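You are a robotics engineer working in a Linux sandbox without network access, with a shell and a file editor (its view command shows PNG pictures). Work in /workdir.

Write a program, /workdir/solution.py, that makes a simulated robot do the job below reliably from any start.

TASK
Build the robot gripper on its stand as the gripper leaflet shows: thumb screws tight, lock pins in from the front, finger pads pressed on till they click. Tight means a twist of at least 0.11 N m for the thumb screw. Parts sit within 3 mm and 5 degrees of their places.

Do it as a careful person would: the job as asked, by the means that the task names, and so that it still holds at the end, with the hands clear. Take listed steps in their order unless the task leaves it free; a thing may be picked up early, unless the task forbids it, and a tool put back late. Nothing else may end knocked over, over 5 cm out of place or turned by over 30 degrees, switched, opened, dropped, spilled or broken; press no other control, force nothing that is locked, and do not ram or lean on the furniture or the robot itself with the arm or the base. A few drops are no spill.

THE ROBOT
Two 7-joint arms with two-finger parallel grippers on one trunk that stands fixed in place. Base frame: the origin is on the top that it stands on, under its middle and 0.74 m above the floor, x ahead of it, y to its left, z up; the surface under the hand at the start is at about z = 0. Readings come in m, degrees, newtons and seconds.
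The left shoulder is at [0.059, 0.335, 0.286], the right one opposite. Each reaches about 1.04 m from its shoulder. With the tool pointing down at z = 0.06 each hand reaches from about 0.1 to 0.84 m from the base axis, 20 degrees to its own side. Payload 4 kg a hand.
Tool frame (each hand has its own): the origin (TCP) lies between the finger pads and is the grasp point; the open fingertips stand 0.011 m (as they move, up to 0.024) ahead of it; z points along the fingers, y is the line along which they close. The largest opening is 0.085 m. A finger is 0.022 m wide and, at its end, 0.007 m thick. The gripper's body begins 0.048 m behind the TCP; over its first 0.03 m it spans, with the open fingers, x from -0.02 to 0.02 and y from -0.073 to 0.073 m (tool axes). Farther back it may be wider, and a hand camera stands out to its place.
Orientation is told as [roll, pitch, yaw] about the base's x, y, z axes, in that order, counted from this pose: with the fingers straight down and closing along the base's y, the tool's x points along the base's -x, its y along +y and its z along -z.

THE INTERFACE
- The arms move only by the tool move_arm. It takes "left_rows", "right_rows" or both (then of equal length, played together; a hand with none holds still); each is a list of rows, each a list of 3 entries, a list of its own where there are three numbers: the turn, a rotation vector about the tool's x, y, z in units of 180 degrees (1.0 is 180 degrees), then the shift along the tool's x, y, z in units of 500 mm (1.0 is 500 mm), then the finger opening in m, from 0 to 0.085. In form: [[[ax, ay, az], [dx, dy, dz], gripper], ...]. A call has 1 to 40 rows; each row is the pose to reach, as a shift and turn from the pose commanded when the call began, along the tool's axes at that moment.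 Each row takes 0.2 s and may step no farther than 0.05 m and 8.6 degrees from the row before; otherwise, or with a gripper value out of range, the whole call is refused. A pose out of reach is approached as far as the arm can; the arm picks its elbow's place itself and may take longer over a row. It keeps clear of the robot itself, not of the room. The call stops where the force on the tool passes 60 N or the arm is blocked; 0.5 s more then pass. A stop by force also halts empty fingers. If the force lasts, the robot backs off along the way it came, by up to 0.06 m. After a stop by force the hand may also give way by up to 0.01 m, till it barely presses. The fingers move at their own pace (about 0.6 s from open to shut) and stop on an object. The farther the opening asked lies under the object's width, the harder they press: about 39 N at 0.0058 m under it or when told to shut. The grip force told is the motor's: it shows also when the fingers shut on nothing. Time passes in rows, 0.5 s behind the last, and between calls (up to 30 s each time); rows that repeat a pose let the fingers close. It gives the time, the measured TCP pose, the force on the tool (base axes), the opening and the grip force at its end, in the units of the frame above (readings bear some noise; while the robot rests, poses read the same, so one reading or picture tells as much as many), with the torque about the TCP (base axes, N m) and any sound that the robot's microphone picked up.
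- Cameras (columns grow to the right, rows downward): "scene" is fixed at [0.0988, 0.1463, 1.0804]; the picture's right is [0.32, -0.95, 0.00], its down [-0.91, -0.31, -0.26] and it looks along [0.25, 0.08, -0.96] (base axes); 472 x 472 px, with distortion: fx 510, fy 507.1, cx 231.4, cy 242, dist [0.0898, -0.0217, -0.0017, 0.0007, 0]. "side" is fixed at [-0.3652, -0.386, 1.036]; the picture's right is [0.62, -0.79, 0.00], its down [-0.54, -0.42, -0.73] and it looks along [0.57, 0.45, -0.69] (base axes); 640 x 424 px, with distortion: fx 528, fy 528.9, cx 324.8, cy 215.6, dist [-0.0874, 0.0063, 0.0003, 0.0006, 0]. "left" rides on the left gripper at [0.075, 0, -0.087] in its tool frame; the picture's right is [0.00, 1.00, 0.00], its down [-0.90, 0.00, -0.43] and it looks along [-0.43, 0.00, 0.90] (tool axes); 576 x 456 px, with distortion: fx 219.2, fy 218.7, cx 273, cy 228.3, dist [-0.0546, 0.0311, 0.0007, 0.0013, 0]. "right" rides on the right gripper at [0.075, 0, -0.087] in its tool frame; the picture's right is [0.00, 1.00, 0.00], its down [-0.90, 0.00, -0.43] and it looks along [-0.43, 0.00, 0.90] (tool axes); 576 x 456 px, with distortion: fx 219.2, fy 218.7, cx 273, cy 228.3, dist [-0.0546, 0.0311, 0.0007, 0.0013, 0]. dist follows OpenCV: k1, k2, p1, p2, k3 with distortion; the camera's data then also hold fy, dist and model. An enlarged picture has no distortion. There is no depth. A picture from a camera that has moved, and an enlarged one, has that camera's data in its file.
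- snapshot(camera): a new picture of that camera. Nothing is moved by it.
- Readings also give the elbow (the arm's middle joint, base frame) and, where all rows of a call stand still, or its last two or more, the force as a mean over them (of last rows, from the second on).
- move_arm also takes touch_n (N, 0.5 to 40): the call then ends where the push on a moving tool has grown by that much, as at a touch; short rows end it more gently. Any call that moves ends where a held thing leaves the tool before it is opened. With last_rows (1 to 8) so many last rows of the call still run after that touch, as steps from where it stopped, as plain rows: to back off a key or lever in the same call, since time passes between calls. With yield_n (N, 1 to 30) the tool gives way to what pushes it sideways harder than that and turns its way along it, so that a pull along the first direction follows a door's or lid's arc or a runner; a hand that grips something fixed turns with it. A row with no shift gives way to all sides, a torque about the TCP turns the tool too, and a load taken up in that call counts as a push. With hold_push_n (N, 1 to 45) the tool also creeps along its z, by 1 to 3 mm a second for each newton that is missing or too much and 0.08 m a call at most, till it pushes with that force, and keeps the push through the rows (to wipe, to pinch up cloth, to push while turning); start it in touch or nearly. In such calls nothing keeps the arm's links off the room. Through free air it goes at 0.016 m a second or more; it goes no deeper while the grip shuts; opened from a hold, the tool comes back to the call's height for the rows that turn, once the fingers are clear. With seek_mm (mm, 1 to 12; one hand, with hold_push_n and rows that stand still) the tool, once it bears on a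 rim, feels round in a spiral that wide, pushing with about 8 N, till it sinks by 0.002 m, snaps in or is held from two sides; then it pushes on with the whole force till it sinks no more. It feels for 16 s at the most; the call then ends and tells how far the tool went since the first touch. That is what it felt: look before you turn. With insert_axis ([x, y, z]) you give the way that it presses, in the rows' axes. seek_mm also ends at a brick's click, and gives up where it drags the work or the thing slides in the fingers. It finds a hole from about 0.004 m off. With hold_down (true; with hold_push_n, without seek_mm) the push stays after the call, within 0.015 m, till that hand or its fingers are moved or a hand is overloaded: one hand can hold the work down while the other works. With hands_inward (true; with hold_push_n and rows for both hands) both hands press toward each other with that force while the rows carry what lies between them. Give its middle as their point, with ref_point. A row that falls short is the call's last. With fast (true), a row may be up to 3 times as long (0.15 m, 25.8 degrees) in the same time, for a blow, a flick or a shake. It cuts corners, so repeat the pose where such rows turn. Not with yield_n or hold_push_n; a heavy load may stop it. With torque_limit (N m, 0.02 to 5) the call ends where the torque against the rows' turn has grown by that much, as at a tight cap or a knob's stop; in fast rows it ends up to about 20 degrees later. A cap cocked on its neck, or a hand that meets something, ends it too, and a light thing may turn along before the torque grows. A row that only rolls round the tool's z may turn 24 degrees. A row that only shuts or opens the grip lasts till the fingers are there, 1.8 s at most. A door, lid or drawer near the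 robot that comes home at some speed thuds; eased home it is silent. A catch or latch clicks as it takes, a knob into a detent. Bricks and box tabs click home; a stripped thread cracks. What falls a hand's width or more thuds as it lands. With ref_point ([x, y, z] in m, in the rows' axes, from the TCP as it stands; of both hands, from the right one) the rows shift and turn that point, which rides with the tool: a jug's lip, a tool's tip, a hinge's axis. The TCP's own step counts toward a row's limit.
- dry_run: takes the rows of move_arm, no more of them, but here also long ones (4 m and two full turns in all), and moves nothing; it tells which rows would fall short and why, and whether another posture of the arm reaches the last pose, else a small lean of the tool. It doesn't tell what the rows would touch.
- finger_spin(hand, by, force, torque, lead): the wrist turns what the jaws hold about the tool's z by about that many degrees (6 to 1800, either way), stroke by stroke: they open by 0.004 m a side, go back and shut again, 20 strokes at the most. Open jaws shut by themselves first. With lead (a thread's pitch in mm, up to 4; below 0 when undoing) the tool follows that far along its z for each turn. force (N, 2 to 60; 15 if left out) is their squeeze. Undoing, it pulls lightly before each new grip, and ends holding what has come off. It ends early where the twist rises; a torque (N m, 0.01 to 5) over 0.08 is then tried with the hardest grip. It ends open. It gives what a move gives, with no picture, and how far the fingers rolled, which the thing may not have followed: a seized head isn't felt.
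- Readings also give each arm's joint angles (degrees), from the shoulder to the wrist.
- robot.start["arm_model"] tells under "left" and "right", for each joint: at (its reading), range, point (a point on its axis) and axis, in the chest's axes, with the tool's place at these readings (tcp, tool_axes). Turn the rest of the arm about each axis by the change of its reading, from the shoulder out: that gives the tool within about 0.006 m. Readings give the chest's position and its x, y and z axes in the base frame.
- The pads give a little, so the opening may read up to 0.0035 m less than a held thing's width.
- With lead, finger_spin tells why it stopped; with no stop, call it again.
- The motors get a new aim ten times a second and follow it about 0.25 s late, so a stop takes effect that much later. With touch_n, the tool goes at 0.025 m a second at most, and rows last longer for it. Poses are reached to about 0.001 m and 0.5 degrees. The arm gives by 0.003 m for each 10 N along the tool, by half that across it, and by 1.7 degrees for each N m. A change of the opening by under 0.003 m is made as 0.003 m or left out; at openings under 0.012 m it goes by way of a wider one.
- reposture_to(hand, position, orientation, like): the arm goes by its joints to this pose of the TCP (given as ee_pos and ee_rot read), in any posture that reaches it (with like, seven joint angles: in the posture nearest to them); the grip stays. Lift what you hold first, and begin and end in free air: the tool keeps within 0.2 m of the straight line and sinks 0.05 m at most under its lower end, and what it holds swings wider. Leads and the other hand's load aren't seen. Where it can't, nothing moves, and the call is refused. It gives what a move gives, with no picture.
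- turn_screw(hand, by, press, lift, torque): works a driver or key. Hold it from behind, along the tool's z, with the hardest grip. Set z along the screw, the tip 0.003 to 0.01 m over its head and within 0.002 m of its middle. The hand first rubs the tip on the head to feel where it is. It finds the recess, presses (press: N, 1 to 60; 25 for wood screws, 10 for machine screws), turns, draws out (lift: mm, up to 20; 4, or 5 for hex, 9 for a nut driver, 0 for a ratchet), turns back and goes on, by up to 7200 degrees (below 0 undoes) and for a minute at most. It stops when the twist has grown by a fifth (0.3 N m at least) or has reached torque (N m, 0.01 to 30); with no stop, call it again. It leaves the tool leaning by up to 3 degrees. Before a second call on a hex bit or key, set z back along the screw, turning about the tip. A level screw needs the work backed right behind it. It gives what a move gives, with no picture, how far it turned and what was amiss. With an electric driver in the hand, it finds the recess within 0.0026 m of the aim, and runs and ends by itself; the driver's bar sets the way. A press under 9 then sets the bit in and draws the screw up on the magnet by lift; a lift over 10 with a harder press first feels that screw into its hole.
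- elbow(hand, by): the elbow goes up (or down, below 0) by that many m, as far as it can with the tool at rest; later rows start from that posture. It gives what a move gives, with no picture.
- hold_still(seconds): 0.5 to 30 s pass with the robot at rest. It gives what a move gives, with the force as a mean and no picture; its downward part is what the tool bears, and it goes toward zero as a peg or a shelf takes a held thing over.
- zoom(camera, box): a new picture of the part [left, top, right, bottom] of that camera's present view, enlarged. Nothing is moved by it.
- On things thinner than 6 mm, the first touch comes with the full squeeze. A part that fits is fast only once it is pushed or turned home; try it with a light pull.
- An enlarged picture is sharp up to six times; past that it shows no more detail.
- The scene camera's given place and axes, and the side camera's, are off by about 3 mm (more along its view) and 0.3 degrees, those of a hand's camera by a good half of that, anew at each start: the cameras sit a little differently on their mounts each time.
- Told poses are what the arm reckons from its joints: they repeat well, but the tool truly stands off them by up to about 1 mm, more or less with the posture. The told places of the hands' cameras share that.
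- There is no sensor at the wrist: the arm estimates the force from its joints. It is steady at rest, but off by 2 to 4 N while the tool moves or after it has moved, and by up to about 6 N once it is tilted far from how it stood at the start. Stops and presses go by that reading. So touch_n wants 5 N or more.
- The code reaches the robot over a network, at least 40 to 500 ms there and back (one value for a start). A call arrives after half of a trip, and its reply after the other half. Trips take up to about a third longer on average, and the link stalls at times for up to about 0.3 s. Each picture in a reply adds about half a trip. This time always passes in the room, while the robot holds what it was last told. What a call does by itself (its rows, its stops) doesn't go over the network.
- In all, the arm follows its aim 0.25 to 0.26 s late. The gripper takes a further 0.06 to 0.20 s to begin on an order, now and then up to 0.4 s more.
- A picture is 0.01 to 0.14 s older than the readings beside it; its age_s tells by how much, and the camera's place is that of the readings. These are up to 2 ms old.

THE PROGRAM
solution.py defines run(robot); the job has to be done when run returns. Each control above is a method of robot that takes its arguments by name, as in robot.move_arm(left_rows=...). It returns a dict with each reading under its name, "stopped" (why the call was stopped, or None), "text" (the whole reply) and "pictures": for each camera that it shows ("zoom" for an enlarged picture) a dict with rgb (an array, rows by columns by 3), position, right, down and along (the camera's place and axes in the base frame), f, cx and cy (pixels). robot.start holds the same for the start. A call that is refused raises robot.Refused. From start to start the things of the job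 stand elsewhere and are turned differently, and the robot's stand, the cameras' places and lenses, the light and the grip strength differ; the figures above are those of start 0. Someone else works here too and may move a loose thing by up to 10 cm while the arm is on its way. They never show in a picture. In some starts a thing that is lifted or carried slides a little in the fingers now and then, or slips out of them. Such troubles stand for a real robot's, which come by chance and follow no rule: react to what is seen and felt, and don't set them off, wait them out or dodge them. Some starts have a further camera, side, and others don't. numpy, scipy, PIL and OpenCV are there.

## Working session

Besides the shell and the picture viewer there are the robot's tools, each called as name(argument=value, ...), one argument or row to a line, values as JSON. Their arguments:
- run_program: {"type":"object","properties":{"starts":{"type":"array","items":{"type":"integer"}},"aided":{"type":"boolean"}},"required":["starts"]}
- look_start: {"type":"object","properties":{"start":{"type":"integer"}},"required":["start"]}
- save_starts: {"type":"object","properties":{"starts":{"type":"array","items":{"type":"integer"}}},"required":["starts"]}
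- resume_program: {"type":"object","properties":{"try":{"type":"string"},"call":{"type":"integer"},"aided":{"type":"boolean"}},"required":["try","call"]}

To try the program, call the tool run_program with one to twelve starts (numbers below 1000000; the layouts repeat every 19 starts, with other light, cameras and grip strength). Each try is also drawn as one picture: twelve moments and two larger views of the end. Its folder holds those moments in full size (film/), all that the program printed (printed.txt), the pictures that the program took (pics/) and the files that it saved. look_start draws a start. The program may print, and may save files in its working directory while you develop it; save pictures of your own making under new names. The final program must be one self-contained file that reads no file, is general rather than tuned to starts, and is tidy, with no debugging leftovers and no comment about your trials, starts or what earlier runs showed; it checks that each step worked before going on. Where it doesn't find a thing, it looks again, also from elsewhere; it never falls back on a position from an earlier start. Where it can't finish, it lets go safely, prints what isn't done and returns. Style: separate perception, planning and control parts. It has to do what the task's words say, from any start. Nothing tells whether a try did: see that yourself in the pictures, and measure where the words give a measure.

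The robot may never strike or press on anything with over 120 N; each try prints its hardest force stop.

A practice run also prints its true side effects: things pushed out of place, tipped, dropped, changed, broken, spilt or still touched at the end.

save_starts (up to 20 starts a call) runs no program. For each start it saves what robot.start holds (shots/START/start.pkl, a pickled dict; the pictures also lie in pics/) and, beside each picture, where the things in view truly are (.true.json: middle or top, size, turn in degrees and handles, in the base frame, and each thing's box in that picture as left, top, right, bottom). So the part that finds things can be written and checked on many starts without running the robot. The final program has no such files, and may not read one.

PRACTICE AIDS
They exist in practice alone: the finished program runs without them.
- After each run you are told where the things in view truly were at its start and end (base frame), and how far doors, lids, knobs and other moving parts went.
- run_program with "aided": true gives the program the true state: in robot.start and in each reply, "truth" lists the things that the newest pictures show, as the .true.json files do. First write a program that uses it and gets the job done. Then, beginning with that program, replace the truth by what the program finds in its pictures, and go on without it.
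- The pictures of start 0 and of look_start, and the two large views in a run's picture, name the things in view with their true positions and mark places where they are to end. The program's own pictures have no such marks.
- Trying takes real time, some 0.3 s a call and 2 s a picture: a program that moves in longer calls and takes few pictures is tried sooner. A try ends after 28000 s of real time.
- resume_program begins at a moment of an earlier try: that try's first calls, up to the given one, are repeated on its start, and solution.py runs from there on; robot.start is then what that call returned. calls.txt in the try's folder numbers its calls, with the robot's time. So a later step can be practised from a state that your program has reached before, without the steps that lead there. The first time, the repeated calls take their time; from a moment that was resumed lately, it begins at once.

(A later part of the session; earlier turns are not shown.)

```bash
cd /workdir; cat dev/m41_hands.py dev/m42_handle.py
```

```text
from m40_arm import *
# ---8<---
SEAT_FRAME = Shape([Solid(block(60, 60, (-10, 30)), "steel")])
ASSEMBLY_FRAME = Shape([Solid(np.vstack([block(148, (-48, 27), (-33, 25)), block(56, 20, (70, 78))]), "steel")])


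class Workshop:
    """Both arms at the bench: getting about, and looking for things."""

    SURVEY = [(0.135, 0.38), (-0.115, 0.38), (-0.115, 0.14), (0.135, 0.14),
              (0.135, -0.1), (-0.115, -0.1), (-0.115, -0.34), (0.135, -0.34)]
    TILES = [(117 + 152 * i, 10 + 120 * j, 277 + 152 * i, 136 + 120 * j) for i in (0, 1) for j in (0, 1)]

    def __init__(self, robot):
        self.arms = {hand: Arm(robot, hand) for hand in HANDS}
        self.motions = Motions(robot.start)
        self.scene = Scene(self.motions.stand)
        self.in_use = HANDS[0]

    @property
    def postures(self):
        return {hand: arm.posture for hand, arm in self.arms.items()}

    def travel(self, arm, posture, T=None, load=NO_LOAD):
        """Takes an arm to a posture; a stretch that the robot won't go by its joints is gone in rows."""
        joints = self.motions.arms[arm.hand]
        stages = [arm.posture, *self.motions.transit(arm.hand, arm.posture, posture, arm.width, load)]
        for start, end in itertools.pairwise(stages):
            *way, last = joints.forward(Motions.sweep(start, end))[2][1:]
            last = T if T is not None and end is stages[-1] else last
            if not arm.reposture(last, end):
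                arm.move(*way, last)
                arm.reposture(last, end)

    def park(self, arm):
        waiting = np.r_[Motions.WAITING[:6], np.clip(arm.posture[6], -150, 150)]
        if np.abs(waiting - arm.posture).max() > 8:
            self.travel(arm, waiting)

    def lift_hands(self):
        """Opens each hand that is down at the work a little, and draws it back and up."""
        for arm in self.arms.values():
            if arm.pose[2, 3] < CRUISE - 0.01:
                arm.set_opening(max(arm.opening, arm.width + 0.005 * (arm.opening < arm.width - 0.002)))
                back = arm.aim @ pose((0, 0, -Visit.BACK))
                arm.try_move(back, cruising(back), step=0.02)

    def bring(self, hand, T, posture, load=NO_LOAD):
        """Takes a hand to a pose, once the other is out of the way."""
        self.park(self.arms[other_hand(hand)])
        self.travel(self.arms[hand], posture, T, load)
        self.in_use = hand
        return self.arms[hand]

    def find_stand(self):
        """Looks for the housing from where the hands are, then from higher up and to both sides."""
        for arm in self.arms.values():
            arm.calibrate()
        for yaw in (0, 25, -50):
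            overheads = []
            for arm in self.arms.values():
                if yaw:
                    arm.move(pose(arm.pose[:3, 3] + 0.04 * Z, turn(Z, yaw) @ arm.pose[:3, :3]))
                overheads.append(Overhead([arm.view((x, 20, x + 300, 257)) for x in (0, 276)], 2 * MM))
            self.scene.find_housing(overheads)
            if self.scene.housing is not None:
                return
        raise Trouble("the housing on its stand isn't found")

    def survey(self, yaw=0):
        """Pictures of the whole workplace from above, in groups that share an eye."""
        self.motions.furnish(self.scene)
        groups = []
        for offset in self.SURVEY:
            station = self.motions.station(HANDS if offset[1] > 0 else HANDS[::-1],
                                           self.scene.housing[:2, 3] + offset, yaw)
            if station:
                arm = self.bring(*station)
                arm.set_opening(Arm.WIDEST)
                groups.append([arm.view(tile) for tile in self.TILES])
        return groups

    def look_round(self, point, radius, cell=MM):
        """Overheads of a place from two sides."""
        self.motions.furnish(self.scene)
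        toward = heading(point - [0.05, 0, 0])
        rim = point + radius * np.array([X, Y, -X, -Y])
        sights = [turn(Z, toward + yaw) @ [np.sin(lean), 0, -np.cos(lean)]
                  for lean in (0.35, 0.15) for yaw in (50, -70, 170, -10, 110, -130)]
        overheads = []
        for sight in sights:
            found = self.motions.viewpoint(self.postures, point, sight, max(0.26, 2.4 * radius))
            if found:
                arm = self.bring(*found)
                arm.set_opening(Arm.WIDEST)
                overheads.append(Overhead([arm.view(arm.box_round(rim, 0.01))], cell))
            if len(overheads) == 2:
                break
        return overheads

    def look_at_assembly(self):
        """Two pictures of the housing from its front, with the jaws measured in them."""
        self.motions.furnish(self.scene)
        point, views = place(self.scene.housing, (0, -0.01, 0.012)), []
        for sides in ((35, 55, 15, 80, 110), (-35, -55, -15, -80, -110)):
            sights = (self.scene.housing[:3, :3] @ turn(Z, yaw) @ turn(X, lean) @ -Z for lean in (35, 22) for yaw in sides)
            found = next(filter(None, (self.motions.viewpoint(self.postures, point, sight, 0.25) for sight in sights)), None)
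            if found:
                arm = self.bring(*found)
                arm.set_opening(Arm.WIDEST)
                views.append(self.scene.anchored(arm.view_of(ASSEMBLY_FRAME, self.scene.housing)))
        if not views:
            raise Trouble("no hand can look at the housing")
        self.scene.measure_jaws(views)
        return views

    def find_near(self, kind, point, radius):
        """Looks closely for missing parts of a kind about a point; gives the doubtful finds."""
        overheads = self.look_round(np.r_[point[:2], 0.02], radius + kind.shape.radius)
        area = point[:2], np.full(2, radius)
        return self.scene.find_loose(kind, overheads, area, 3 if radius < 0.05 else 2) if overheads else []

    def find_on_housing(self, kind):
        """Looks for missing parts of a kind in their seats and lying on the housing; gives the doubtful finds."""
        self.scene.find_in_seats(kind, self.look_at_assembly())
        point = self.scene.housing[:3, 3]
        overheads = self.look_round(point, 0.08 + kind.shape.radius) if self.scene.missing(kind) else []
        area = point[:2], np.array([0.045, 0.08])
        return self.scene.find_loose(kind, overheads, area, 3, True) if overheads else []

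    def follow_up(self, kind, leads):
        """Looks closely at the best leads; gives the finds that remain doubtful."""
        doubtful = []
        for lead in leads[:3]:
            if self.scene.missing(kind) and lead.score > 0.22:
                doubtful += self.find_near(kind, place(lead.pose, kind.shape.middle), 0.025)
        return doubtful

    def take_stock(self, yaw=0, earlier=None):
        """Surveys the bench and looks for all that is still missing; earlier holds doubtful finds by kind."""
        groups = self.survey(yaw)
        self.scene.find_fixtures([Overhead(views, 3 * MM) for views in groups])
        overheads = [Overhead(views, MM) for views in groups]
        self.scene.find_in_holders(overheads)
        leads = {kind: self.scene.find_loose(kind, overheads, self.scene.area)
                 for kind in (COVER, PAD, SENSOR, PIN, PINION, CAMERA, FINGER, RACK, SCREW)}
        for kind in leads:
            self.scene.accept(kind, self.follow_up(kind, leads[kind]) + (earlier or {}).get(kind, []), 0.48)

    def find_again(self, part):
        """Forgets where a part was and looks for it: about that place, at the housing, then on the whole bench."""
        kind, point, doubtful = part.kind, part.middle, []
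        self.scene.forget(part)
        board = self.scene.board_under(point)
        if board is not None:
            self.scene.follow_board(board, self.look_round(self.scene.boards[board][:3, 3], BOARD.radius, 2 * MM))
        places = [lambda: self.follow_up(kind, self.find_near(kind, point, 0.12)), lambda: self.find_on_housing(kind)]
        for look in places[::-1] if np.linalg.norm((point - self.scene.housing[:3, 3])[:2]) < 0.07 else places:
            doubtful += look() if self.scene.missing(kind) else []
        if self.scene.missing(kind):
            self.take_stock(180, {kind: doubtful})
from m41_hands import *
# ---8<---
class Handling:
    """One part's trip in one hand: taking it, carrying it, and laying it down or putting it in.

    held is the part's pose in the tool's frame for as long as the fingers have it, and hold a picture of that;
    seen tells whether the last picture bore it out, aloft whether the part touches nothing else.
    """

    def __init__(self, shop, part, visit):
        self.shop, self.scene, self.part, self.kind = shop, shop.scene, part, part.kind
        self.arm, self.visit, self.held, self.width = shop.arms[visit.hand], visit, None, None
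        self.hold, self.seen, self.aloft = None, True, False

    @property
    def grip(self):
        return Grips([(inverse(self.held), self.visit.width, 0)])

    @property
    def load(self):
        return place(self.held, self.kind.shape.skin[::10, :3])

    def _view_past(self, shape, T):
        return self.arm.view_of(shape, T, held=[(self.kind.shape, self.held)])

    def _picture(self):
        T = self.arm.pose @ self.held
        return Hold(self.kind.shape, self.held, self.arm.view_of(self.kind.shape, T, 0.006), self.arm.pose,
                    self.scene.near(T[:3, 3], self.kind.shape.radius + 0.12, [self.part]))

    def _approach(self):
        """Brings the open fingers round the part, measuring it on the way."""
        arm, part, visit = self.arm, self.part, self.visit
        self.shop.bring(visit.hand, visit.empty_path()[1], visit.posture)
        arm.set_opening(visit.opening)
        likeness, planned, views = inverse(part.pose) @ visit.part_pose, part.pose, []

        def look():
            views.append(arm.view_of(self.kind.shape, part.pose, 0.008))
            if not self.scene.remeasure(part, views):
                raise Lost(part, "isn't where it was")
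            visit.part_pose = part.pose @ likeness

        if arm.has_in_sight(part.middle):
            look()
        arm.move(visit.empty_path()[0])
        look()
        distance, degrees = apart(planned, part.pose)
        if distance > 0.006 or degrees > 12:
            raise Trouble(f"the {self.kind.name} lies otherwise than planned for")
        arm.move(visit.tool @ pose((0, 0, -0.03)))
        arm.move(visit.tool, step=0.004, touch_n=8)
        look()
        arm.move(visit.tool)

    def _close(self, opening=0.0):
        self.arm.set_opening(opening)
        self.width = self.arm.width
        if not -0.004 < self.width - self.visit.width < 0.002:
            self.held = None
            raise Lost(self.part, "isn't between the fingers as planned")
        if self.held is None:
            self.held = centred(inverse(self.arm.pose) @ self.visit.part_pose, self.visit.grip, self.visit.width)
            self.hold = self._picture()

    def _draw_out(self):
        """Draws a pin out of its block in a light grip, watching that it doesn't bind and drag the loose board."""
        arm, start, way = self.arm, self.visit.tool, self.visit.way[0]
        mouth = self.scene.holder_of(self.part).pose[:3, 3]
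        self._close(self.visit.width - 1.2 * MM)
        arm.try_move(shifted(start, way / 2), step=0.003)
        if self.scene.board_drag(mouth, arm.view(Arm.WHOLE), way / 2) > 0.008:
            arm.try_move(start, step=0.003, touch_n=8)
            self.check_width()
            raise Trouble(f"the {self.kind.name} binds in its holder")
        if not any(arm.try_move(shifted(start, way), step=0.003) for _ in range(3)):
            raise Trouble(f"the {self.kind.name} doesn't come out of its holder")
        self._close()

    def take(self):
        self._approach()
        if self.kind is PIN and self.scene.holder_of(self.part):
            self._draw_out()
        else:
            self._close()
            if not self.arm.try_move(*[shifted(self.visit.tool, offset) for offset in self.visit.way],
                                     step=0.006, touch_n=25):
                self.check_width()
                self.arm.try_move(self.visit.tool, step=0.003, touch_n=10)
                raise Trouble(f"the {self.kind.name} doesn't come free")
        self.aloft = True
        self.check_hold(refine=True)
        self.arm.rise()

    def nudge(self):
        """Grips a fitted part, slides it along the visit's way and lets go."""
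        arm, visit = self.arm, self.visit
        self.shop.bring(visit.hand, visit.empty_path()[1], visit.posture)
        arm.set_opening(visit.opening)
        arm.move(visit.empty_path()[0])
        seen = arm.view_of(SEAT_FRAME, self.part.pose)
        visit.part_pose = seen.camera @ inverse(self.scene.anchored(seen).camera) @ visit.part_pose
        arm.move(visit.tool @ pose((0, 0, -0.03)))
        arm.move(visit.tool, step=0.004, touch_n=8)
        arm.set_opening(0)
        arm.try_move(shifted(arm.aim, visit.way[0]), step=0.001, touch_n=15)
        self._back_off()

    def check_width(self):
        self.part.pose = self.arm.pose @ self.held
        if self.arm.width < min(self.width - 0.004, 0.004):
            self.held, self.aloft = None, False
            raise Lost(self.part, "has slipped out of the fingers")

    def check_hold(self, refine=False):
        """Makes sure that the part is still in the fingers, and measures it anew if it has slid."""
        self.check_width()
        hold = self._picture()
        unmoved = hold.matches(self.hold)
        self.seen = unmoved or hold.follow(self.hold)
        if unmoved and refine:
            hold.refine()
        if self.seen and (refine or not unmoved):
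            self.hold, self.held, self.part.pose = hold, hold.held, hold.pose

    def suits(self, visit):
        """Whether the part sits in the fingers as a visit was planned for."""
        distance, degrees = apart(inverse(self.held), visit.grip)
        return self.seen and distance < 2 * MM and degrees < 4

    def carry(self, visit):
        self.visit = visit
        self.shop.motions.furnish(self.scene, [self.part])
        self.shop.bring(visit.hand, visit.loaded_path()[-1], visit.posture, self.load)
        self.check_hold()

    def tool_for(self, T, height=0.0):
        """The pose of the tool that brings the part to a pose, or to some height along that pose's z."""
        return T @ pose((0, 0, height)) @ inverse(self.held)

    def _back_off(self):
        """Opens the fingers and draws them back and up; gives pictures of the part as it is left."""
        self.arm.set_opening(self.visit.opening)
        views = [self.arm.view_of(self.kind.shape, self.part.pose)]
        back = self.arm.aim @ pose((0, 0, -Visit.BACK))
        self.arm.leave(self.arm.aim @ pose((0, 0, -0.02)), step=0.01)
        self.arm.leave(back)
        views.append(self.arm.view_of(self.kind.shape, self.part.pose, 0.008))
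        self.arm.rise()
        return views

    def release(self):
        self.part.pose, self.held, self.aloft = self.arm.pose @ self.held, None, False
        return self._back_off()

    def lay_down(self):
        """Sets the carried part down on the bench, feeling for it."""
        low = shifted(self.visit.tool, -0.002 * Z)
        self.arm.move(shifted(low, (0.02 + self.kind.shape.radius) * Z))
        self.check_hold()
        if self.arm.try_move(shifted(low, 0.008 * Z), step=0.003, touch_n=8):
            self.arm.try_move(low, step=0.0012, touch_n=5)
        self.aloft = False
        self.check_width()
        if not self.scene.remeasure(self.part, self.release(), 4 * MM):
            raise Lost(self.part, "didn't stay where it was laid")

    def _short_of(self, goal):
        """How far the part still is from a pose, along the way in."""
        return float(((self.arm.pose @ self.held)[:3, 3] - goal[:3, 3]) @ goal[:3, 2])

    def _back_out(self, goal, height):
        self.arm.leave(shifted(self.arm.aim, goal[:3, 2] * (height - self._short_of(goal))), step=0.003)

    def _offer(self, goal):
        """Moves the lined-up part in till it meets a light force."""
        self.arm.move(self.tool_for(goal, self.kind.travel + 0.002))
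        self.arm.try_move(self.tool_for(goal, -0.001), step=0.0015, touch_n=6)
        note("touch", self._short_of(goal), inverse(goal) @ self.arm.pose @ self.held)

    def _probe(self, goal, across):
        """Finds the mouth of a seat by straight touches side by side, which don't twist the part in the fingers."""
        for aside in (0, -1.4, 1.4, -2.8, 2.8):
            self._offer(shifted(goal, aside * MM * across))
            if self._short_of(goal) < self.kind.travel - 0.003:
                return True
            self._back_out(goal, self.kind.travel + 0.002)
            self.check_hold()
            if not self.suits(self.visit):
                break
        return False

    def _ease_in(self, goal):
        """Lets a pin that binds halfway straighten itself in its hole, and pushes it on."""
        self.check_width()
        self.arm.set_opening(self.visit.opening)
        self.arm.set_opening(0)
        self.arm.press(-goal[:3, 2], 2 * self.kind.push)
        note("eased", self._short_of(goal))

    def _insert(self, goal, push):
        """Puts the lined-up part in; true if it went all the way."""
        kind, arm, snaps = self.kind, self.arm, self.arm.snaps
        if kind in (PIN, COVER):
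            entered = self._probe(goal, Z if kind is PIN else goal[:3, 1])
        else:
            self._offer(goal)
            entered = True
        if entered and kind is not PIN:
            if self._short_of(goal) > kind.falls + kind.snaps + 0.003:
                arm.seek(-goal[:3, 2], 8)
                note("seek", self._short_of(goal), inverse(goal) @ arm.pose @ self.held)
            entered = self._short_of(goal) < kind.snaps + 0.003
        if entered and push > 8 and arm.snaps == snaps:
            arm.press(-goal[:3, 2], push)
            note("push", self._short_of(goal), inverse(goal) @ arm.pose @ self.held)
        if kind is PIN and 0.002 < self._short_of(goal) < kind.travel - 0.009:
            self._ease_in(goal)
        self.part.clicked = arm.snaps > snaps
        self.check_width()
        note("end", self._short_of(goal), inverse(goal) @ arm.pose @ self.held)
        return self.part.clicked or self._short_of(goal) < kind.falls + 0.003

    def _views_from_beside(self, seat):
        """Pictures of a seat that the held part hides, from a step to either side."""
        over, views = self.arm.aim @ pose((0, 0, -0.015)), []
        for aside in (over @ pose((0, y, 0)) for y in (0.075, -0.075)):
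            if self.shop.motions.allows(self.arm.hand, self.arm.posture, aside, self.arm.width, self.load):
                self.arm.move(over, aside)
                views.append(self._view_past(seat.shape, seat.base))
        self.arm.move(over)
        return views

    def put_in(self, seat):
        """Puts the carried part into a seat or holder, measuring both just before it.

        Gives pictures of the part as it is left; None if it is back up in the air instead.
        """
        likeness = inverse(seat.pose) @ self.visit.part_pose @ pose((0, 0, -self.kind.falls))
        clear, hidden = self.kind.travel + 0.006, self.kind is COVER
        if hidden:
            self.arm.move(self.tool_for(seat.pose @ likeness, clear + 0.005))
        views = self._views_from_beside(seat) if hidden else [self._view_past(SEAT_FRAME, seat.pose)]
        self.scene.measure_seat(seat, views, [self.part])
        self.arm.move(self.tool_for(seat.pose @ likeness, clear))
        self.check_hold()
        if self.suits(self.visit):
            if not hidden:
                self.scene.measure_seat(seat, [*views, self._view_past(SEAT_FRAME, seat.pose)], [self.part])
            self.aloft = False
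            if self._insert(seat.pose @ likeness, seat.push):
                return self.release()
            self._back_out(seat.pose @ likeness, clear)
            self.aloft = True
        self.arm.rise()
        self.check_hold()
        return None


def tighten(shop, seat):
    """Turns a screw that stands in its hole till it is tight, holding it high to keep off the rack's post."""
    grip = pose((0, 0, 0.0295 + fingertip(0.02)), TOOL_DOWN)
    tools = [seat.pose @ pose(rotation=turn(Z, yaw)) @ grip for yaw in range(0, 360, 30)]
    shop.motions.furnish(shop.scene)
    hand, tool, posture = shop.motions.reach(shop.postures, tools)
    arm, offset = shop.bring(hand, cruising(tool), posture), inverse(seat.pose) @ tool
    arm.set_opening(0.03)
    views = [arm.view_of(SEAT_FRAME, seat.pose)]
    arm.move(shifted(tool, 0.04 * Z))
    shop.scene.measure_seat(seat, views + [arm.view_of(SEAT_FRAME, seat.pose)])
    tight = False
    for _ in range(6):
        arm.move(pose((seat.pose @ offset)[:3, 3], arm.aim[:3, :3]), step=0.005, touch_n=10)
        tight = "rose to the torque" in arm.spin(720, lead=0.7, torque=0.18)
        if tight:
            break
    arm.rise()
    return tight


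def centred(held, grip, width):
    """A part's pose in the tool's frame once the pads have closed on it and squared it up."""
    pivot = np.array([0, 0, fingertip(width) - 0.006])
    spin = Rotation.align_vectors([Y], [held[:3, :3] @ grip[:3, 1]])[0].as_matrix()
    T = pose(pivot + spin @ (held[:3, 3] - pivot), spin @ held[:3, :3])
    return shifted(T, -Y * (T @ grip)[1, 3])
```

```bash
cd /workdir; cat dev/m22_scene.py dev/m12_kinds.py
```

```text
from m21_search import *
# ---8<---
SURE, LIKELY = 0.6, 0.4


class Part:
    """One part; once it is fitted, it has the number of its seat. clicked tells that it was heard to snap on."""

    def __init__(self, kind, T):
        self.kind, self.pose, self.number, self.clicked = kind, T, None, False

    @property
    def middle(self):
        return place(self.pose, self.kind.shape.middle)

    def settle(self):
        """Keeps a measured pose out of the bench, and the cover, whose faces are alike, face up."""
        if self.kind is COVER and self.pose[2, 2] < 0:
            self.pose = self.pose @ pose(2 * COVER.shape.middle, turn(X, 180))
        self.pose = shifted(self.pose, Z * max(0.0, -place(self.pose, self.kind.shape.corners)[:, 2].min()))


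class Seat:
    """A place that a part is put into: an offset from the pose of a shape that can be measured.

    host is the part that has this shape, if it is one; push is the force with which it goes home.
    """

    def __init__(self, shape, base, offset, push, host=None):
        self.shape, self.base, self.offset, self.push, self.host = shape, base, offset, push, host

    @property
    def pose(self):
        return self.base @ self.offset

    def holds(self, part):
        """Whether a part is in this place, wholly or partly."""
        offset = inverse(self.pose) @ part.pose
        return (np.hypot(*offset[:2, 3]) < 0.005 and -0.004 < offset[2, 3] < part.kind.travel
                and angle(offset[:3, 2], Z) < 15)


class Scene:
    """All that has been found on the bench.

    closed tells how far the jaws have slid inward; refuted holds the parts that weren't where they seemed to be.
    """

    def __init__(self, robot_stand):
        self.robot_stand, self.housing, self.leaflet, self.boards, self.parts = robot_stand, None, None, [], []
        self.closed, self.refuted = 0.0, []

    def things(self, without=(), board=BOARD):
        """(shape, pose) pairs of all that is known, but for some parts."""
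        fixed = [(self.robot_stand, pose()), (HOUSING, self.housing), (LEAFLET, self.leaflet),
                 *[(board, T) for T in self.boards], *[(CRADLE, T) for T in self.boards[:1]]]
        return ([(shape, T) for shape, T in fixed if T is not None]
                + [(part.kind.shape, part.pose) for part in self.parts if part not in without])

    def near(self, point, reach, without=()):
        return [(shape, T) for shape, T in self.things(without)
                if np.linalg.norm(place(T, shape.middle) - point) < reach + shape.radius]

    @property
    def area(self):
        """The part of the bench that belongs to this job: middle and half size."""
        return self.housing[:2, 3] + [0, 0.04], np.array([0.38, 0.55])

    def missing(self, kind):
        return len(kind.seats) - sum(part.kind is kind for part in self.parts)

    def loose(self, kind):
        return [part for part in self.parts if part.kind is kind and part.number is None]

    def fitted(self, kind, number):
        return next((part for part in self.parts if part.kind is kind and part.number == number), None)

    def home(self, kind, number):
        """The pose of a fitted part, as the jaws stand now."""
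        if kind is PINION:
            return self.housing @ kind.seats[0] @ pose(rotation=turn(Z, np.degrees(self.closed / PITCH_RADIUS)))
        return self.housing @ pose(X * self.closed * (1 - 2 * number) * (kind in JAW_PARTS)) @ kind.seats[number]

    def slide_jaws(self, closed):
        self.closed = closed
        for part in self.parts:
            if part.number is not None:
                part.pose = self.home(part.kind, part.number)

    def seat(self, kind, number):
        """One of the places where a kind of part belongs."""
        host = kind.host and self.fitted(kind.host, number % len(kind.host.seats))
        shape, base = (host.kind.shape, host.pose) if host else (HOUSING, self.housing)
        return Seat(shape, base, inverse(base) @ self.home(kind, number), kind.push, host)

    def holders(self, kind):
        """The places on the boards that are made to hold a kind of part."""
        if kind is CAMERA:
            return [Seat(CRADLE, board, offset, 0) for board in self.boards[:1] for offset in CRADLE_SEATS]
        return [Seat(HOLDERS, board, HOLDER_SEATS[kind], 0) for board in self.boards if kind in (PIN, SCREW, SENSOR)]

    def holder_of(self, part):
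        return next((holder for holder in self.holders(part.kind) if holder.holds(part)), None)

    def find_housing(self, overheads):
        found = search(HOUSING, fixture_stances(HOUSING_TOP, range(-30, 31, 3)), overheads,
                       (np.array([0.35, 0.1]), np.array([0.35, 0.7])), 1, self.things())
        if found and found[0].score > 0.5:
            self.housing = found[0].pose

    def find_fixtures(self, overheads):
        """Measures the housing better and looks for the boards and the leaflet, if they aren't known yet."""
        self.housing = fit(HOUSING, self.housing, views_of(HOUSING, self.housing, overheads, 8),
                           (2, 2, 0.2, 0.02, 0.02, 1)).pose
        if len(self.boards) < 2:
            found = search(BOARD, fixture_stances(0, range(-46, 47, 2)), overheads, self.area,
                           2 - len(self.boards), self.things())
            self.boards = sorted(self.boards + [s.pose for s in found if s.score > LIKELY], key=lambda T: T[1, 3])
        if self.leaflet is None:
            behind = self.housing[:2, 3] + [0.22, 0], np.array([0.16, 0.3])
            found = search(LOWEST_PANELS, fixture_stances(0, range(-30, 31)), overheads, behind, 1, self.things())
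            if found and found[0].score > 0.3:
                slides = np.array([found[0].pose @ pose(x * X) for x in np.arange(-0.2, 0.2, 0.002)])
                self.leaflet = slides[np.argmax(sum(o.without([]).rate(LOWEST_PANELS, slides) for o in overheads))]

    def forget(self, part):
        self.parts = [other for other in self.parts if other is not part]
        self.refuted.append(part)

    def unclaimed(self, kind, T):
        return all(overlap(kind.shape, T, part.kind.shape, part.pose) < 0.15 for part in self.parts)

    def accept(self, kind, sightings, least):
        """Adds the best sightings as missing parts; one counts less where such a part has been refuted."""
        def merit(s):
            middle = place(s.pose, kind.shape.middle)
            return s.score - 0.1 * sum(part.kind is kind and np.linalg.norm(part.middle - middle) < 0.015
                                       for part in self.refuted)

        for s in sorted(sightings, key=merit, reverse=True):
            if merit(s) > least and self.missing(kind) and self.unclaimed(kind, s.pose):
                self.parts.append(Part(kind, s.pose))
                self.parts[-1].settle()
                note("found", kind.name, s.score, s.pose)

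    def find_in_holders(self, overheads):
        for (kind, held_at), board in itertools.product(HOLDER_SEATS.items(), self.boards):
            guess = board @ held_at
            views = views_of(kind.shape, guess, overheads)
            if views and self.missing(kind):
                self.accept(kind, [fit(kind.shape, guess, views, (1.5, 1.5, 0.5, 1, 1, 1), None,
                                       self.near(guess[:3, 3], 0.05), 1.5 * MM)], 0.45)

    def find_in_seats(self, kind, views):
        for number in range(len(kind.seats)):
            part = Part(kind, self.home(kind, number))
            if self.missing(kind) and not self.fitted(kind, number) and self.misfit(part, number, views) is not None:
                self.parts.append(part)

    def find_loose(self, kind, overheads, area, rounds=2, on_housing=False):
        """Adds the kind's parts that are seen for sure and gives the doubtful finds.

        The first round tries the usual ways to lie, the second all steady ones, the third any way.
        """
        doubtful, level = [], HOUSING_TOP if on_housing else 0.004
        for ups in kind.ways_to_lie[:rounds]:
            if ups and self.missing(kind):
                others = [(shape, T) for shape, T in self.things(board=HOLDERS)
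                          if not (on_housing and shape in (HOUSING, COVER.shape))]
                found = search(kind.shape, stances_of(kind, ups, overheads[0].cell, level), overheads, area,
                               self.missing(kind) + 1, others, (-14 if on_housing else -4, 22), 5)
                self.accept(kind, found, SURE)
                doubtful += found
        return [s for s in distinct(kind.shape, doubtful) if self.unclaimed(kind, s.pose)]

    def measure(self, shape, T, views, spread, without=(), reach=2 * MM):
        """Fits a thing anew, with all else that is known hiding it."""
        others = [(s, P) for s, P in self.near(place(T, shape.middle), shape.radius + 0.08, without) if P is not T]
        return fit(shape, T, views, spread, None, others, reach)

    def measure_seat(self, seat, views, without=()):
        spread = (1, 1, 0.6, 0.5, 0.5, 1) if seat.host else (1, 1, 0.6, 0.1, 0.1, 0.3)
        found = views and self.measure(seat.shape, seat.base, views, spread, [*without, seat.host], 1.5 * MM)
        if found and found.edges > 0.4:
            seat.base = found.pose

    def remeasure(self, part, views, reach=2.5 * MM):
        """Corrects a loose part's pose from close pictures; false if they don't show it there."""
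        kind, held = part.kind, self.holder_of(part)
        found = self.measure(kind.shape, part.pose, views, (2, 2, 1, 2, 2, 4), [part], reach)
        level = kind.levelled(found.pose, 9)
        if held:
            straight = self.measure(kind.shape, part.pose, views, (2, 2, 1, 0.3, 0.3, 0.3), [part], reach)
            found = straight if straight.score > found.score - 0.1 else found
        elif level is not None:
            flat = self.measure(kind.shape, level, views, (2, 2, 1, 0.05, 0.05, 4), [part], 1 * MM)
            found = flat if flat.score > found.score - 0.04 else found
        newest = self.measure(kind.shape, found.pose, views[-1:], (0.7, 0.7, 0.7, 1, 1, 1), [part], 1 * MM)
        there = found.score > 0.45 and (newest.edges > 0.35 or newest.seen < 0.15)
        if there:
            part.pose = found.pose
        return there

    def board_under(self, point):
        """The number of the board that lies under a point (None: there is none)."""
        return next((n for n, T in enumerate(self.boards)
                     if np.all(np.abs(place(inverse(T), point)[:2]) < BOARD.corners.max(0)[:2])), None)

    def follow_board(self, number, overheads):
        """Finds a board anew about its old place, and moves the parts on it along."""
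        old = self.boards[number]
        riders = [part for part in self.parts if part.number is None and self.board_under(part.middle) == number]
        stances = fixture_stances(0, heading(old[:3, 1]) + np.arange(-16, 17, 2))
        found = search(BOARD, stances, overheads, (old[:2, 3], np.full(2, 0.05)), 1,
                       [(shape, T) for shape, T in self.things(riders) if T is not old])
        if found and found[0].score > 0.5:
            self.boards[number] = found[0].pose
            note("board", found[0].score, found[0].pose @ inverse(old), apart(found[0].pose, old))
            for part in riders:
                part.pose = found[0].pose @ inverse(old) @ part.pose

    def board_drag(self, point, view, drag):
        """How far the board at a point has gone along with a drag."""
        board = min(self.boards, key=lambda T: np.linalg.norm(T[:3, 3] - point))
        fits = [fit(BOARD, shifted(board, drag * share), [view], (3, 3, 0.1, 0.02, 0.02, 2), pose(point), (), 3 * MM)
                for share in (0, 0.5, 1)]
        best = max(fits, key=lambda s: s.edges + 0.15 * (s is fits[0]))
        return (place(best.pose @ inverse(board), point) - point) @ unit(drag)

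    def anchored(self, view):
        """A picture of the housing, its camera moved so that it shows the housing just where that is known to be."""
        found = self.measure(HOUSING, self.housing, [view], (1.5, 1.5, 1, 0.1, 0.1, 0.3))
        return view.moved(self.housing @ inverse(found.pose)) if found.edges > 0.4 else view

    def measure_jaws(self, views):
        """Finds how far the jaws have slid, from the topmost parts on them."""
        shifts = []
        for number in (0, 1):
            part = self.fitted(FINGER, number) or self.fitted(RACK, number)
            if part and not any(self.seat(FINGER, number).holds(finger) for finger in self.loose(FINGER)):
                guesses = [part.pose @ pose(X * shift * MM) for shift in (0, 3, -3, 6, -6)]
                found = fit_from_many(part.kind.shape, guesses, views, (3, 0.3, 0.5, 1, 1, 1), part.pose,
                                      self.near(part.middle, 0.1, [part]), 1.5 * MM, 0.5)
                if found.edges > 0.4:
                    shifts.append((place(found.pose, part.kind.shape.middle) - part.middle) @ part.pose[:3, 0])
        if shifts:
            self.slide_jaws(self.closed + np.mean(shifts))

    def misfit(self, part, number, views):
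        """How a part stands off its seat, in the seat's frame; None if it isn't seen there."""
        kind, home = part.kind, self.home(part.kind, number)
        lifts = [pose(Z * height) for height in np.arange(0, kind.travel + 0.004, 0.004)]
        slides = {RACK: [pose(X * shift * MM) for shift in (0, 3, -3)],
                  PINION: [pose(rotation=turn(Z, yaw)) for yaw in (0, 10, -10)]}.get(kind, [pose()])
        others = self.near(home[:3, 3], kind.shape.radius + 0.1, [part])
        found = max((fit(kind.shape, home @ lift @ slide, views, (2 if kind is RACK else 0.7, 0.7, 3, 1.5, 1.5, 4),
                         home @ lift, others, 1.5 * MM) for lift in lifts for slide in slides), key=lambda s: s.score)
        note("seated", kind.name, found.edges, found.paint, found.seen)
        if found.edges < 0.55 or found.paint < 0.5:
            return None
        part.pose = kind.most_like(found.pose, home)
        return inverse(home) @ part.pose


class Hold:
    """A picture of a part in the fingers, with the tool's pose and the things that may hide the part.

    held is the part's pose in the tool's frame.
    """

    def __init__(self, shape, held, view, tool, others):
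        self.shape, self.held, self.view, self.tool, self.others = shape, held, view, tool, others

    @property
    def pose(self):
        return self.tool @ self.held

    def matches(self, before):
        """Whether most of the part's cross edges lie about its outline just as they did in an earlier picture."""
        eye = place(inverse(self.pose), self.view.eye)
        chosen = self.shape.edges_facing(eye)
        for hold in (before, self):
            chosen = chosen[hold.view.open_to(place(hold.pose, self.shape.edges[chosen, :3]), hold.others)]
        if len(chosen) < 6:
            return False
        points, along, weight = self.shape.outline(eye, chosen)
        (old, was, _), (new, now, way) = (
            hold.view.matches(place(hold.pose, points), along @ hold.pose[:3, :3].T, 0.8 * MM) for hold in (before, self))
        weight = weight * (way @ self.view.camera[:3, 1]) ** 2
        both = saturate(np.minimum(was[:, :, None], now[:, None])) * (np.abs(old[:, :, None] - new[:, None]) < 0.25 * MM)
        note("like", weight @ both.max((1, 2)) / max(weight @ saturate(was).max(1), 4.0))
        return weight @ both.max((1, 2)) > 0.7 * max(weight @ saturate(was).max(1), 4.0)

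    def _fit(self, guesses, spread, reach):
        return fit_from_many(self.shape, [self.tool @ guess for guess in guesses], [self.view], spread,
                             self.tool @ pose((0, 0, 0.012)), self.others, reach, 0.8)

    def refine(self):
        """Corrects the pose of a part that sits about as expected."""
        found = self._fit([self.held], (0.5, 0.15, 0.4, 0.25, 0.8, 0.25), 0.8 * MM)
        self.held = inverse(self.tool) @ found.pose
        return found.score

    def follow(self, before):
        """Finds the pose of a part that has slid since an earlier picture; false if it isn't seen."""
        pivot = pose((0, 0, 0.012))
        guesses = [pose((x * MM, 0, z * MM)) @ pivot @ pose(rotation=turn(Y, a)) @ inverse(pivot) @ self.held
                   for a in (0, 12, -12, 25, -25) for x, z in ((0, 0), (0, 4), (4, 0), (-4, 0), (0, -4), (0, 9))]
        score = self.refine()
        if self.matches(before):
            return True
        slid = self._fit(guesses, (4, 0.3, 4, 1, 10, 1), 3 * MM)
        if slid.score > max(0.35, score + 0.05):
            self.held = inverse(self.tool) @ slid.pose
        return max(score, slid.score) > 0.35
from m11_parts import *
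# ---8<---
class Kind:
    """A kind of part: its shape, where it may be gripped and where it belongs.

    Every part goes in along its own -z. turns: how many times it matches itself round z.
    pinches: (box in mm, closing axis, cost). seats: its places, seen from the housing.
    host: the kind that receives it. travel: how far it goes in (mm). push: the force for that.
    falls: the last bit of that way (mm), which it may go by its weight; snaps: the bit that takes the force.
    """

    def __init__(self, name, shape, turns, pinches, seats, host, travel, push, falls=0, snaps=0):
        self.name, self.shape, self.turns, self.pinches, self.seats = name, shape, turns, pinches, seats
        self.host, self.travel, self.push, self.falls, self.snaps = host, travel * MM, push, falls * MM, snaps * MM
        self.likenesses = np.array([pose(rotation=turn(Z, 360 * n / turns)) for n in range(turns)])

    def rests(self):
        """The ways it can lie on a flat top: (its up direction, the angle at which it tips), upright first."""
        low, high = self.shape.corners.min(0), self.shape.corners.max(0)
        cloud = low + (high - low) * np.random.default_rng(0).random((20000, 3))
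        weight = cloud[self.shape.filled(cloud)].mean(0) * ([0, 0, 1] if self.turns > 1 else 1)
        planes, found = Solid(self.shape.corners / MM, "steel").planes, []
        heights = -(planes[:, :3] @ weight + planes[:, 3])
        for normal, height in zip(planes[:, :3], heights):
            lean = planes[:, :3] @ normal
            room = (heights - height * lean) / np.sqrt(np.maximum(1 - lean ** 2, 1e-12))
            tips = np.degrees(np.arctan2(room[lean < 0.9999].min(), height))
            if tips > 2 and all(angle(S[:3, :3] @ -normal, up) > 12 for S in self.likenesses for up, _ in found):
                found.append((-normal, tips))
        return sorted(found, key=lambda rest: (rest[0][2] < 0.99, -rest[1]))

    def ways_to_lie(self):
        """Up directions in three groups: the usual ones, the other steady ones, and all the rest."""
        usual = [up for up, tips in self.rests
                 if self.turns > 2 or tips > 0.9 * max(t for _, t in self.rests) or (up[2] > 0.99 and tips > 10)]
        ups = [*usual, *[up for up, _ in self.rests if all(up is not other for other in usual)]]
        for up in directions(70):
            if all(angle(S[:3, :3] @ up, other) > 14 for S in self.likenesses for other in ups):
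                ups.append(up)
        return usual, ups[len(usual):len(self.rests)], ups[len(self.rests):]

    def levelled(self, T, within=4):
        """The pose turned to lie exactly in one of the steady ways, if it nearly does."""
        ups = [T[:3, :3] @ S[:3, :3] @ up for up, _ in self.rests for S in self.likenesses]
        up, middle = max(ups, key=lambda v: v[2]), place(T, self.shape.middle)
        spin = Rotation.align_vectors([Z], [up])[0].as_matrix()
        return pose(middle + spin @ (T[:3, 3] - middle), spin @ T[:3, :3]) if angle(up, Z) < within else None

    def lying(self, up, yaw=0.0, at=(0, 0, 0)):
        """Its pose when it lies with that direction up, its middle over a point of the top."""
        R = turn(Z, yaw) @ Rotation.align_vectors([Z], [up])[0].as_matrix()
        middle = R @ self.shape.middle
        return pose(np.array(at) - [middle[0], middle[1], (self.shape.corners @ R.T)[:, 2].min()], R)

    def most_like(self, T, other):
        """The one of a pose's likenesses that is turned least from another pose."""
        if self.turns >= 24:
            x = T[:3, :3].T @ other[:3, 0]
            return T @ pose(rotation=turn(Z, heading(x)))
        return min(T @ self.likenesses, key=lambda S: apart(S, other)[1])


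def seat(x, y, z, yaw=0):
    return pose(np.array([x, y, z]) * MM, turn(Z, yaw))


def seat_pair(x, y, z):
    """A seat on the left and its mirror image, turned by half a turn."""
    return [seat(-x, y, z), seat(x, y, z, 180)]


HOUSING, BOARD, CRADLE = housing_shape(), board_shape(), cradle_shape()
HOLDERS = Shape(BOARD.pieces[1:])
LEAFLET = leaflet_shape((0, 0), (134, 265), (193, 0))
LOWEST_PANELS = leaflet_shape((0, 0), (45.5, 90), (46.5, 90), (1, 0))
HOUSING_TOP = 0.07

PINION = Kind("pinion", pinion_shape(), 12,
              [((14, 3, (11, 23.3)), 0, 0), ((27, 3, (0, 11)), 0, 2)],
              [seat(0, 0, -11.8)], None, 12.5, 8)
RACK = Kind("rack", rack_shape(), 1,
            [((11.9, 15, (11.5, 35)), 0, 0), ((11, 15.9, (11.5, 35)), 1, 0.5)],
            seat_pair(35, 0, -11.8), None, 12, 8)
COVER = Kind("cover", cover_shape(), 2,
             [(((x - 11, x + 11), 54, (0, 4.8)), 1, abs(x) / 40) for x in (0, -30, 30)],
             [seat(0, 0, 0)], None, 24, 8, 6)
SCREW = Kind("thumb screw", screw_shape(), 24,
             [((19.9, 3, (23, 34.5)), 0, 0)],
             seat_pair(64, 0, -6.2), COVER, 11, 5, 5)
FINGER = Kind("finger", finger_shape(), 1,
              [(((2, 21), 18.8, (36, 50)), 1, 0), (((11, 18.9), 13, (50.2, 67.5)), 0, 0.5),
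               ((20, 25.8, (2, 23)), 1, 1)],
              seat_pair(35, 0, 5.6), RACK, 19, 10)
PIN = Kind("lock pin", pin_shape(), 24,
           [((12.8, 3, (1, 15)), 0, 0)],
           [seat(x, -12.4, 14.85) @ pose(rotation=turn(X, 90)) for x in (-35, 35)], FINGER, 27, 9, snaps=3)
PAD = Kind("finger pad", pad_shape(), 2,
           [((14.7, 18, (2, 20.5)), 0, 0), ((12, 20.9, (2, 20.5)), 1, 0.2)],
           seat_pair(20.05, 0, 55.8), FINGER, 18, 32, snaps=3)
SENSOR = Kind("sensor", sensor_shape(), 2,
              [((12, 8, (20, 39)), 0, 0), ((10, 10, (20, 39)), 1, 0.3)],
              seat_pair(62, -32.9, -24), None, 15, 8)
CAMERA = Kind("wrist camera", camera_shape(), 1,
              [((43.7, 17, (2, 20)), 0, 0), ((40, 19.9, (2, 20)), 1, 0.5),
               ((17.9, (1.5, 8.5), (-15, -1)), 0, 1.5), *[((x, 17, (0, 22.2)), 2, 2) for x in ((-21, -10), (10, 21))]],
              [seat(0, -37.9, -9.8)], None, 16, 8)
STEPS = (PINION, RACK, COVER, SCREW, FINGER, PIN, PAD, SENSOR, CAMERA)
JAW_PARTS, PITCH_RADIUS, BACKLASH = (RACK, FINGER, PIN, PAD), 0.012, 0.001
HOLDER_SEATS = {PIN: seat(-79, -58, 25.8) @ pose(rotation=turn(X, 90.9)), SCREW: seat(30, 4, 9.5),
                SENSOR: seat(82, 4, 8), COVER: seat(30, 68, 16)}
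CRADLE_SEATS = [seat(0, -65, 24), seat(0, -55, 24, 180)]
```

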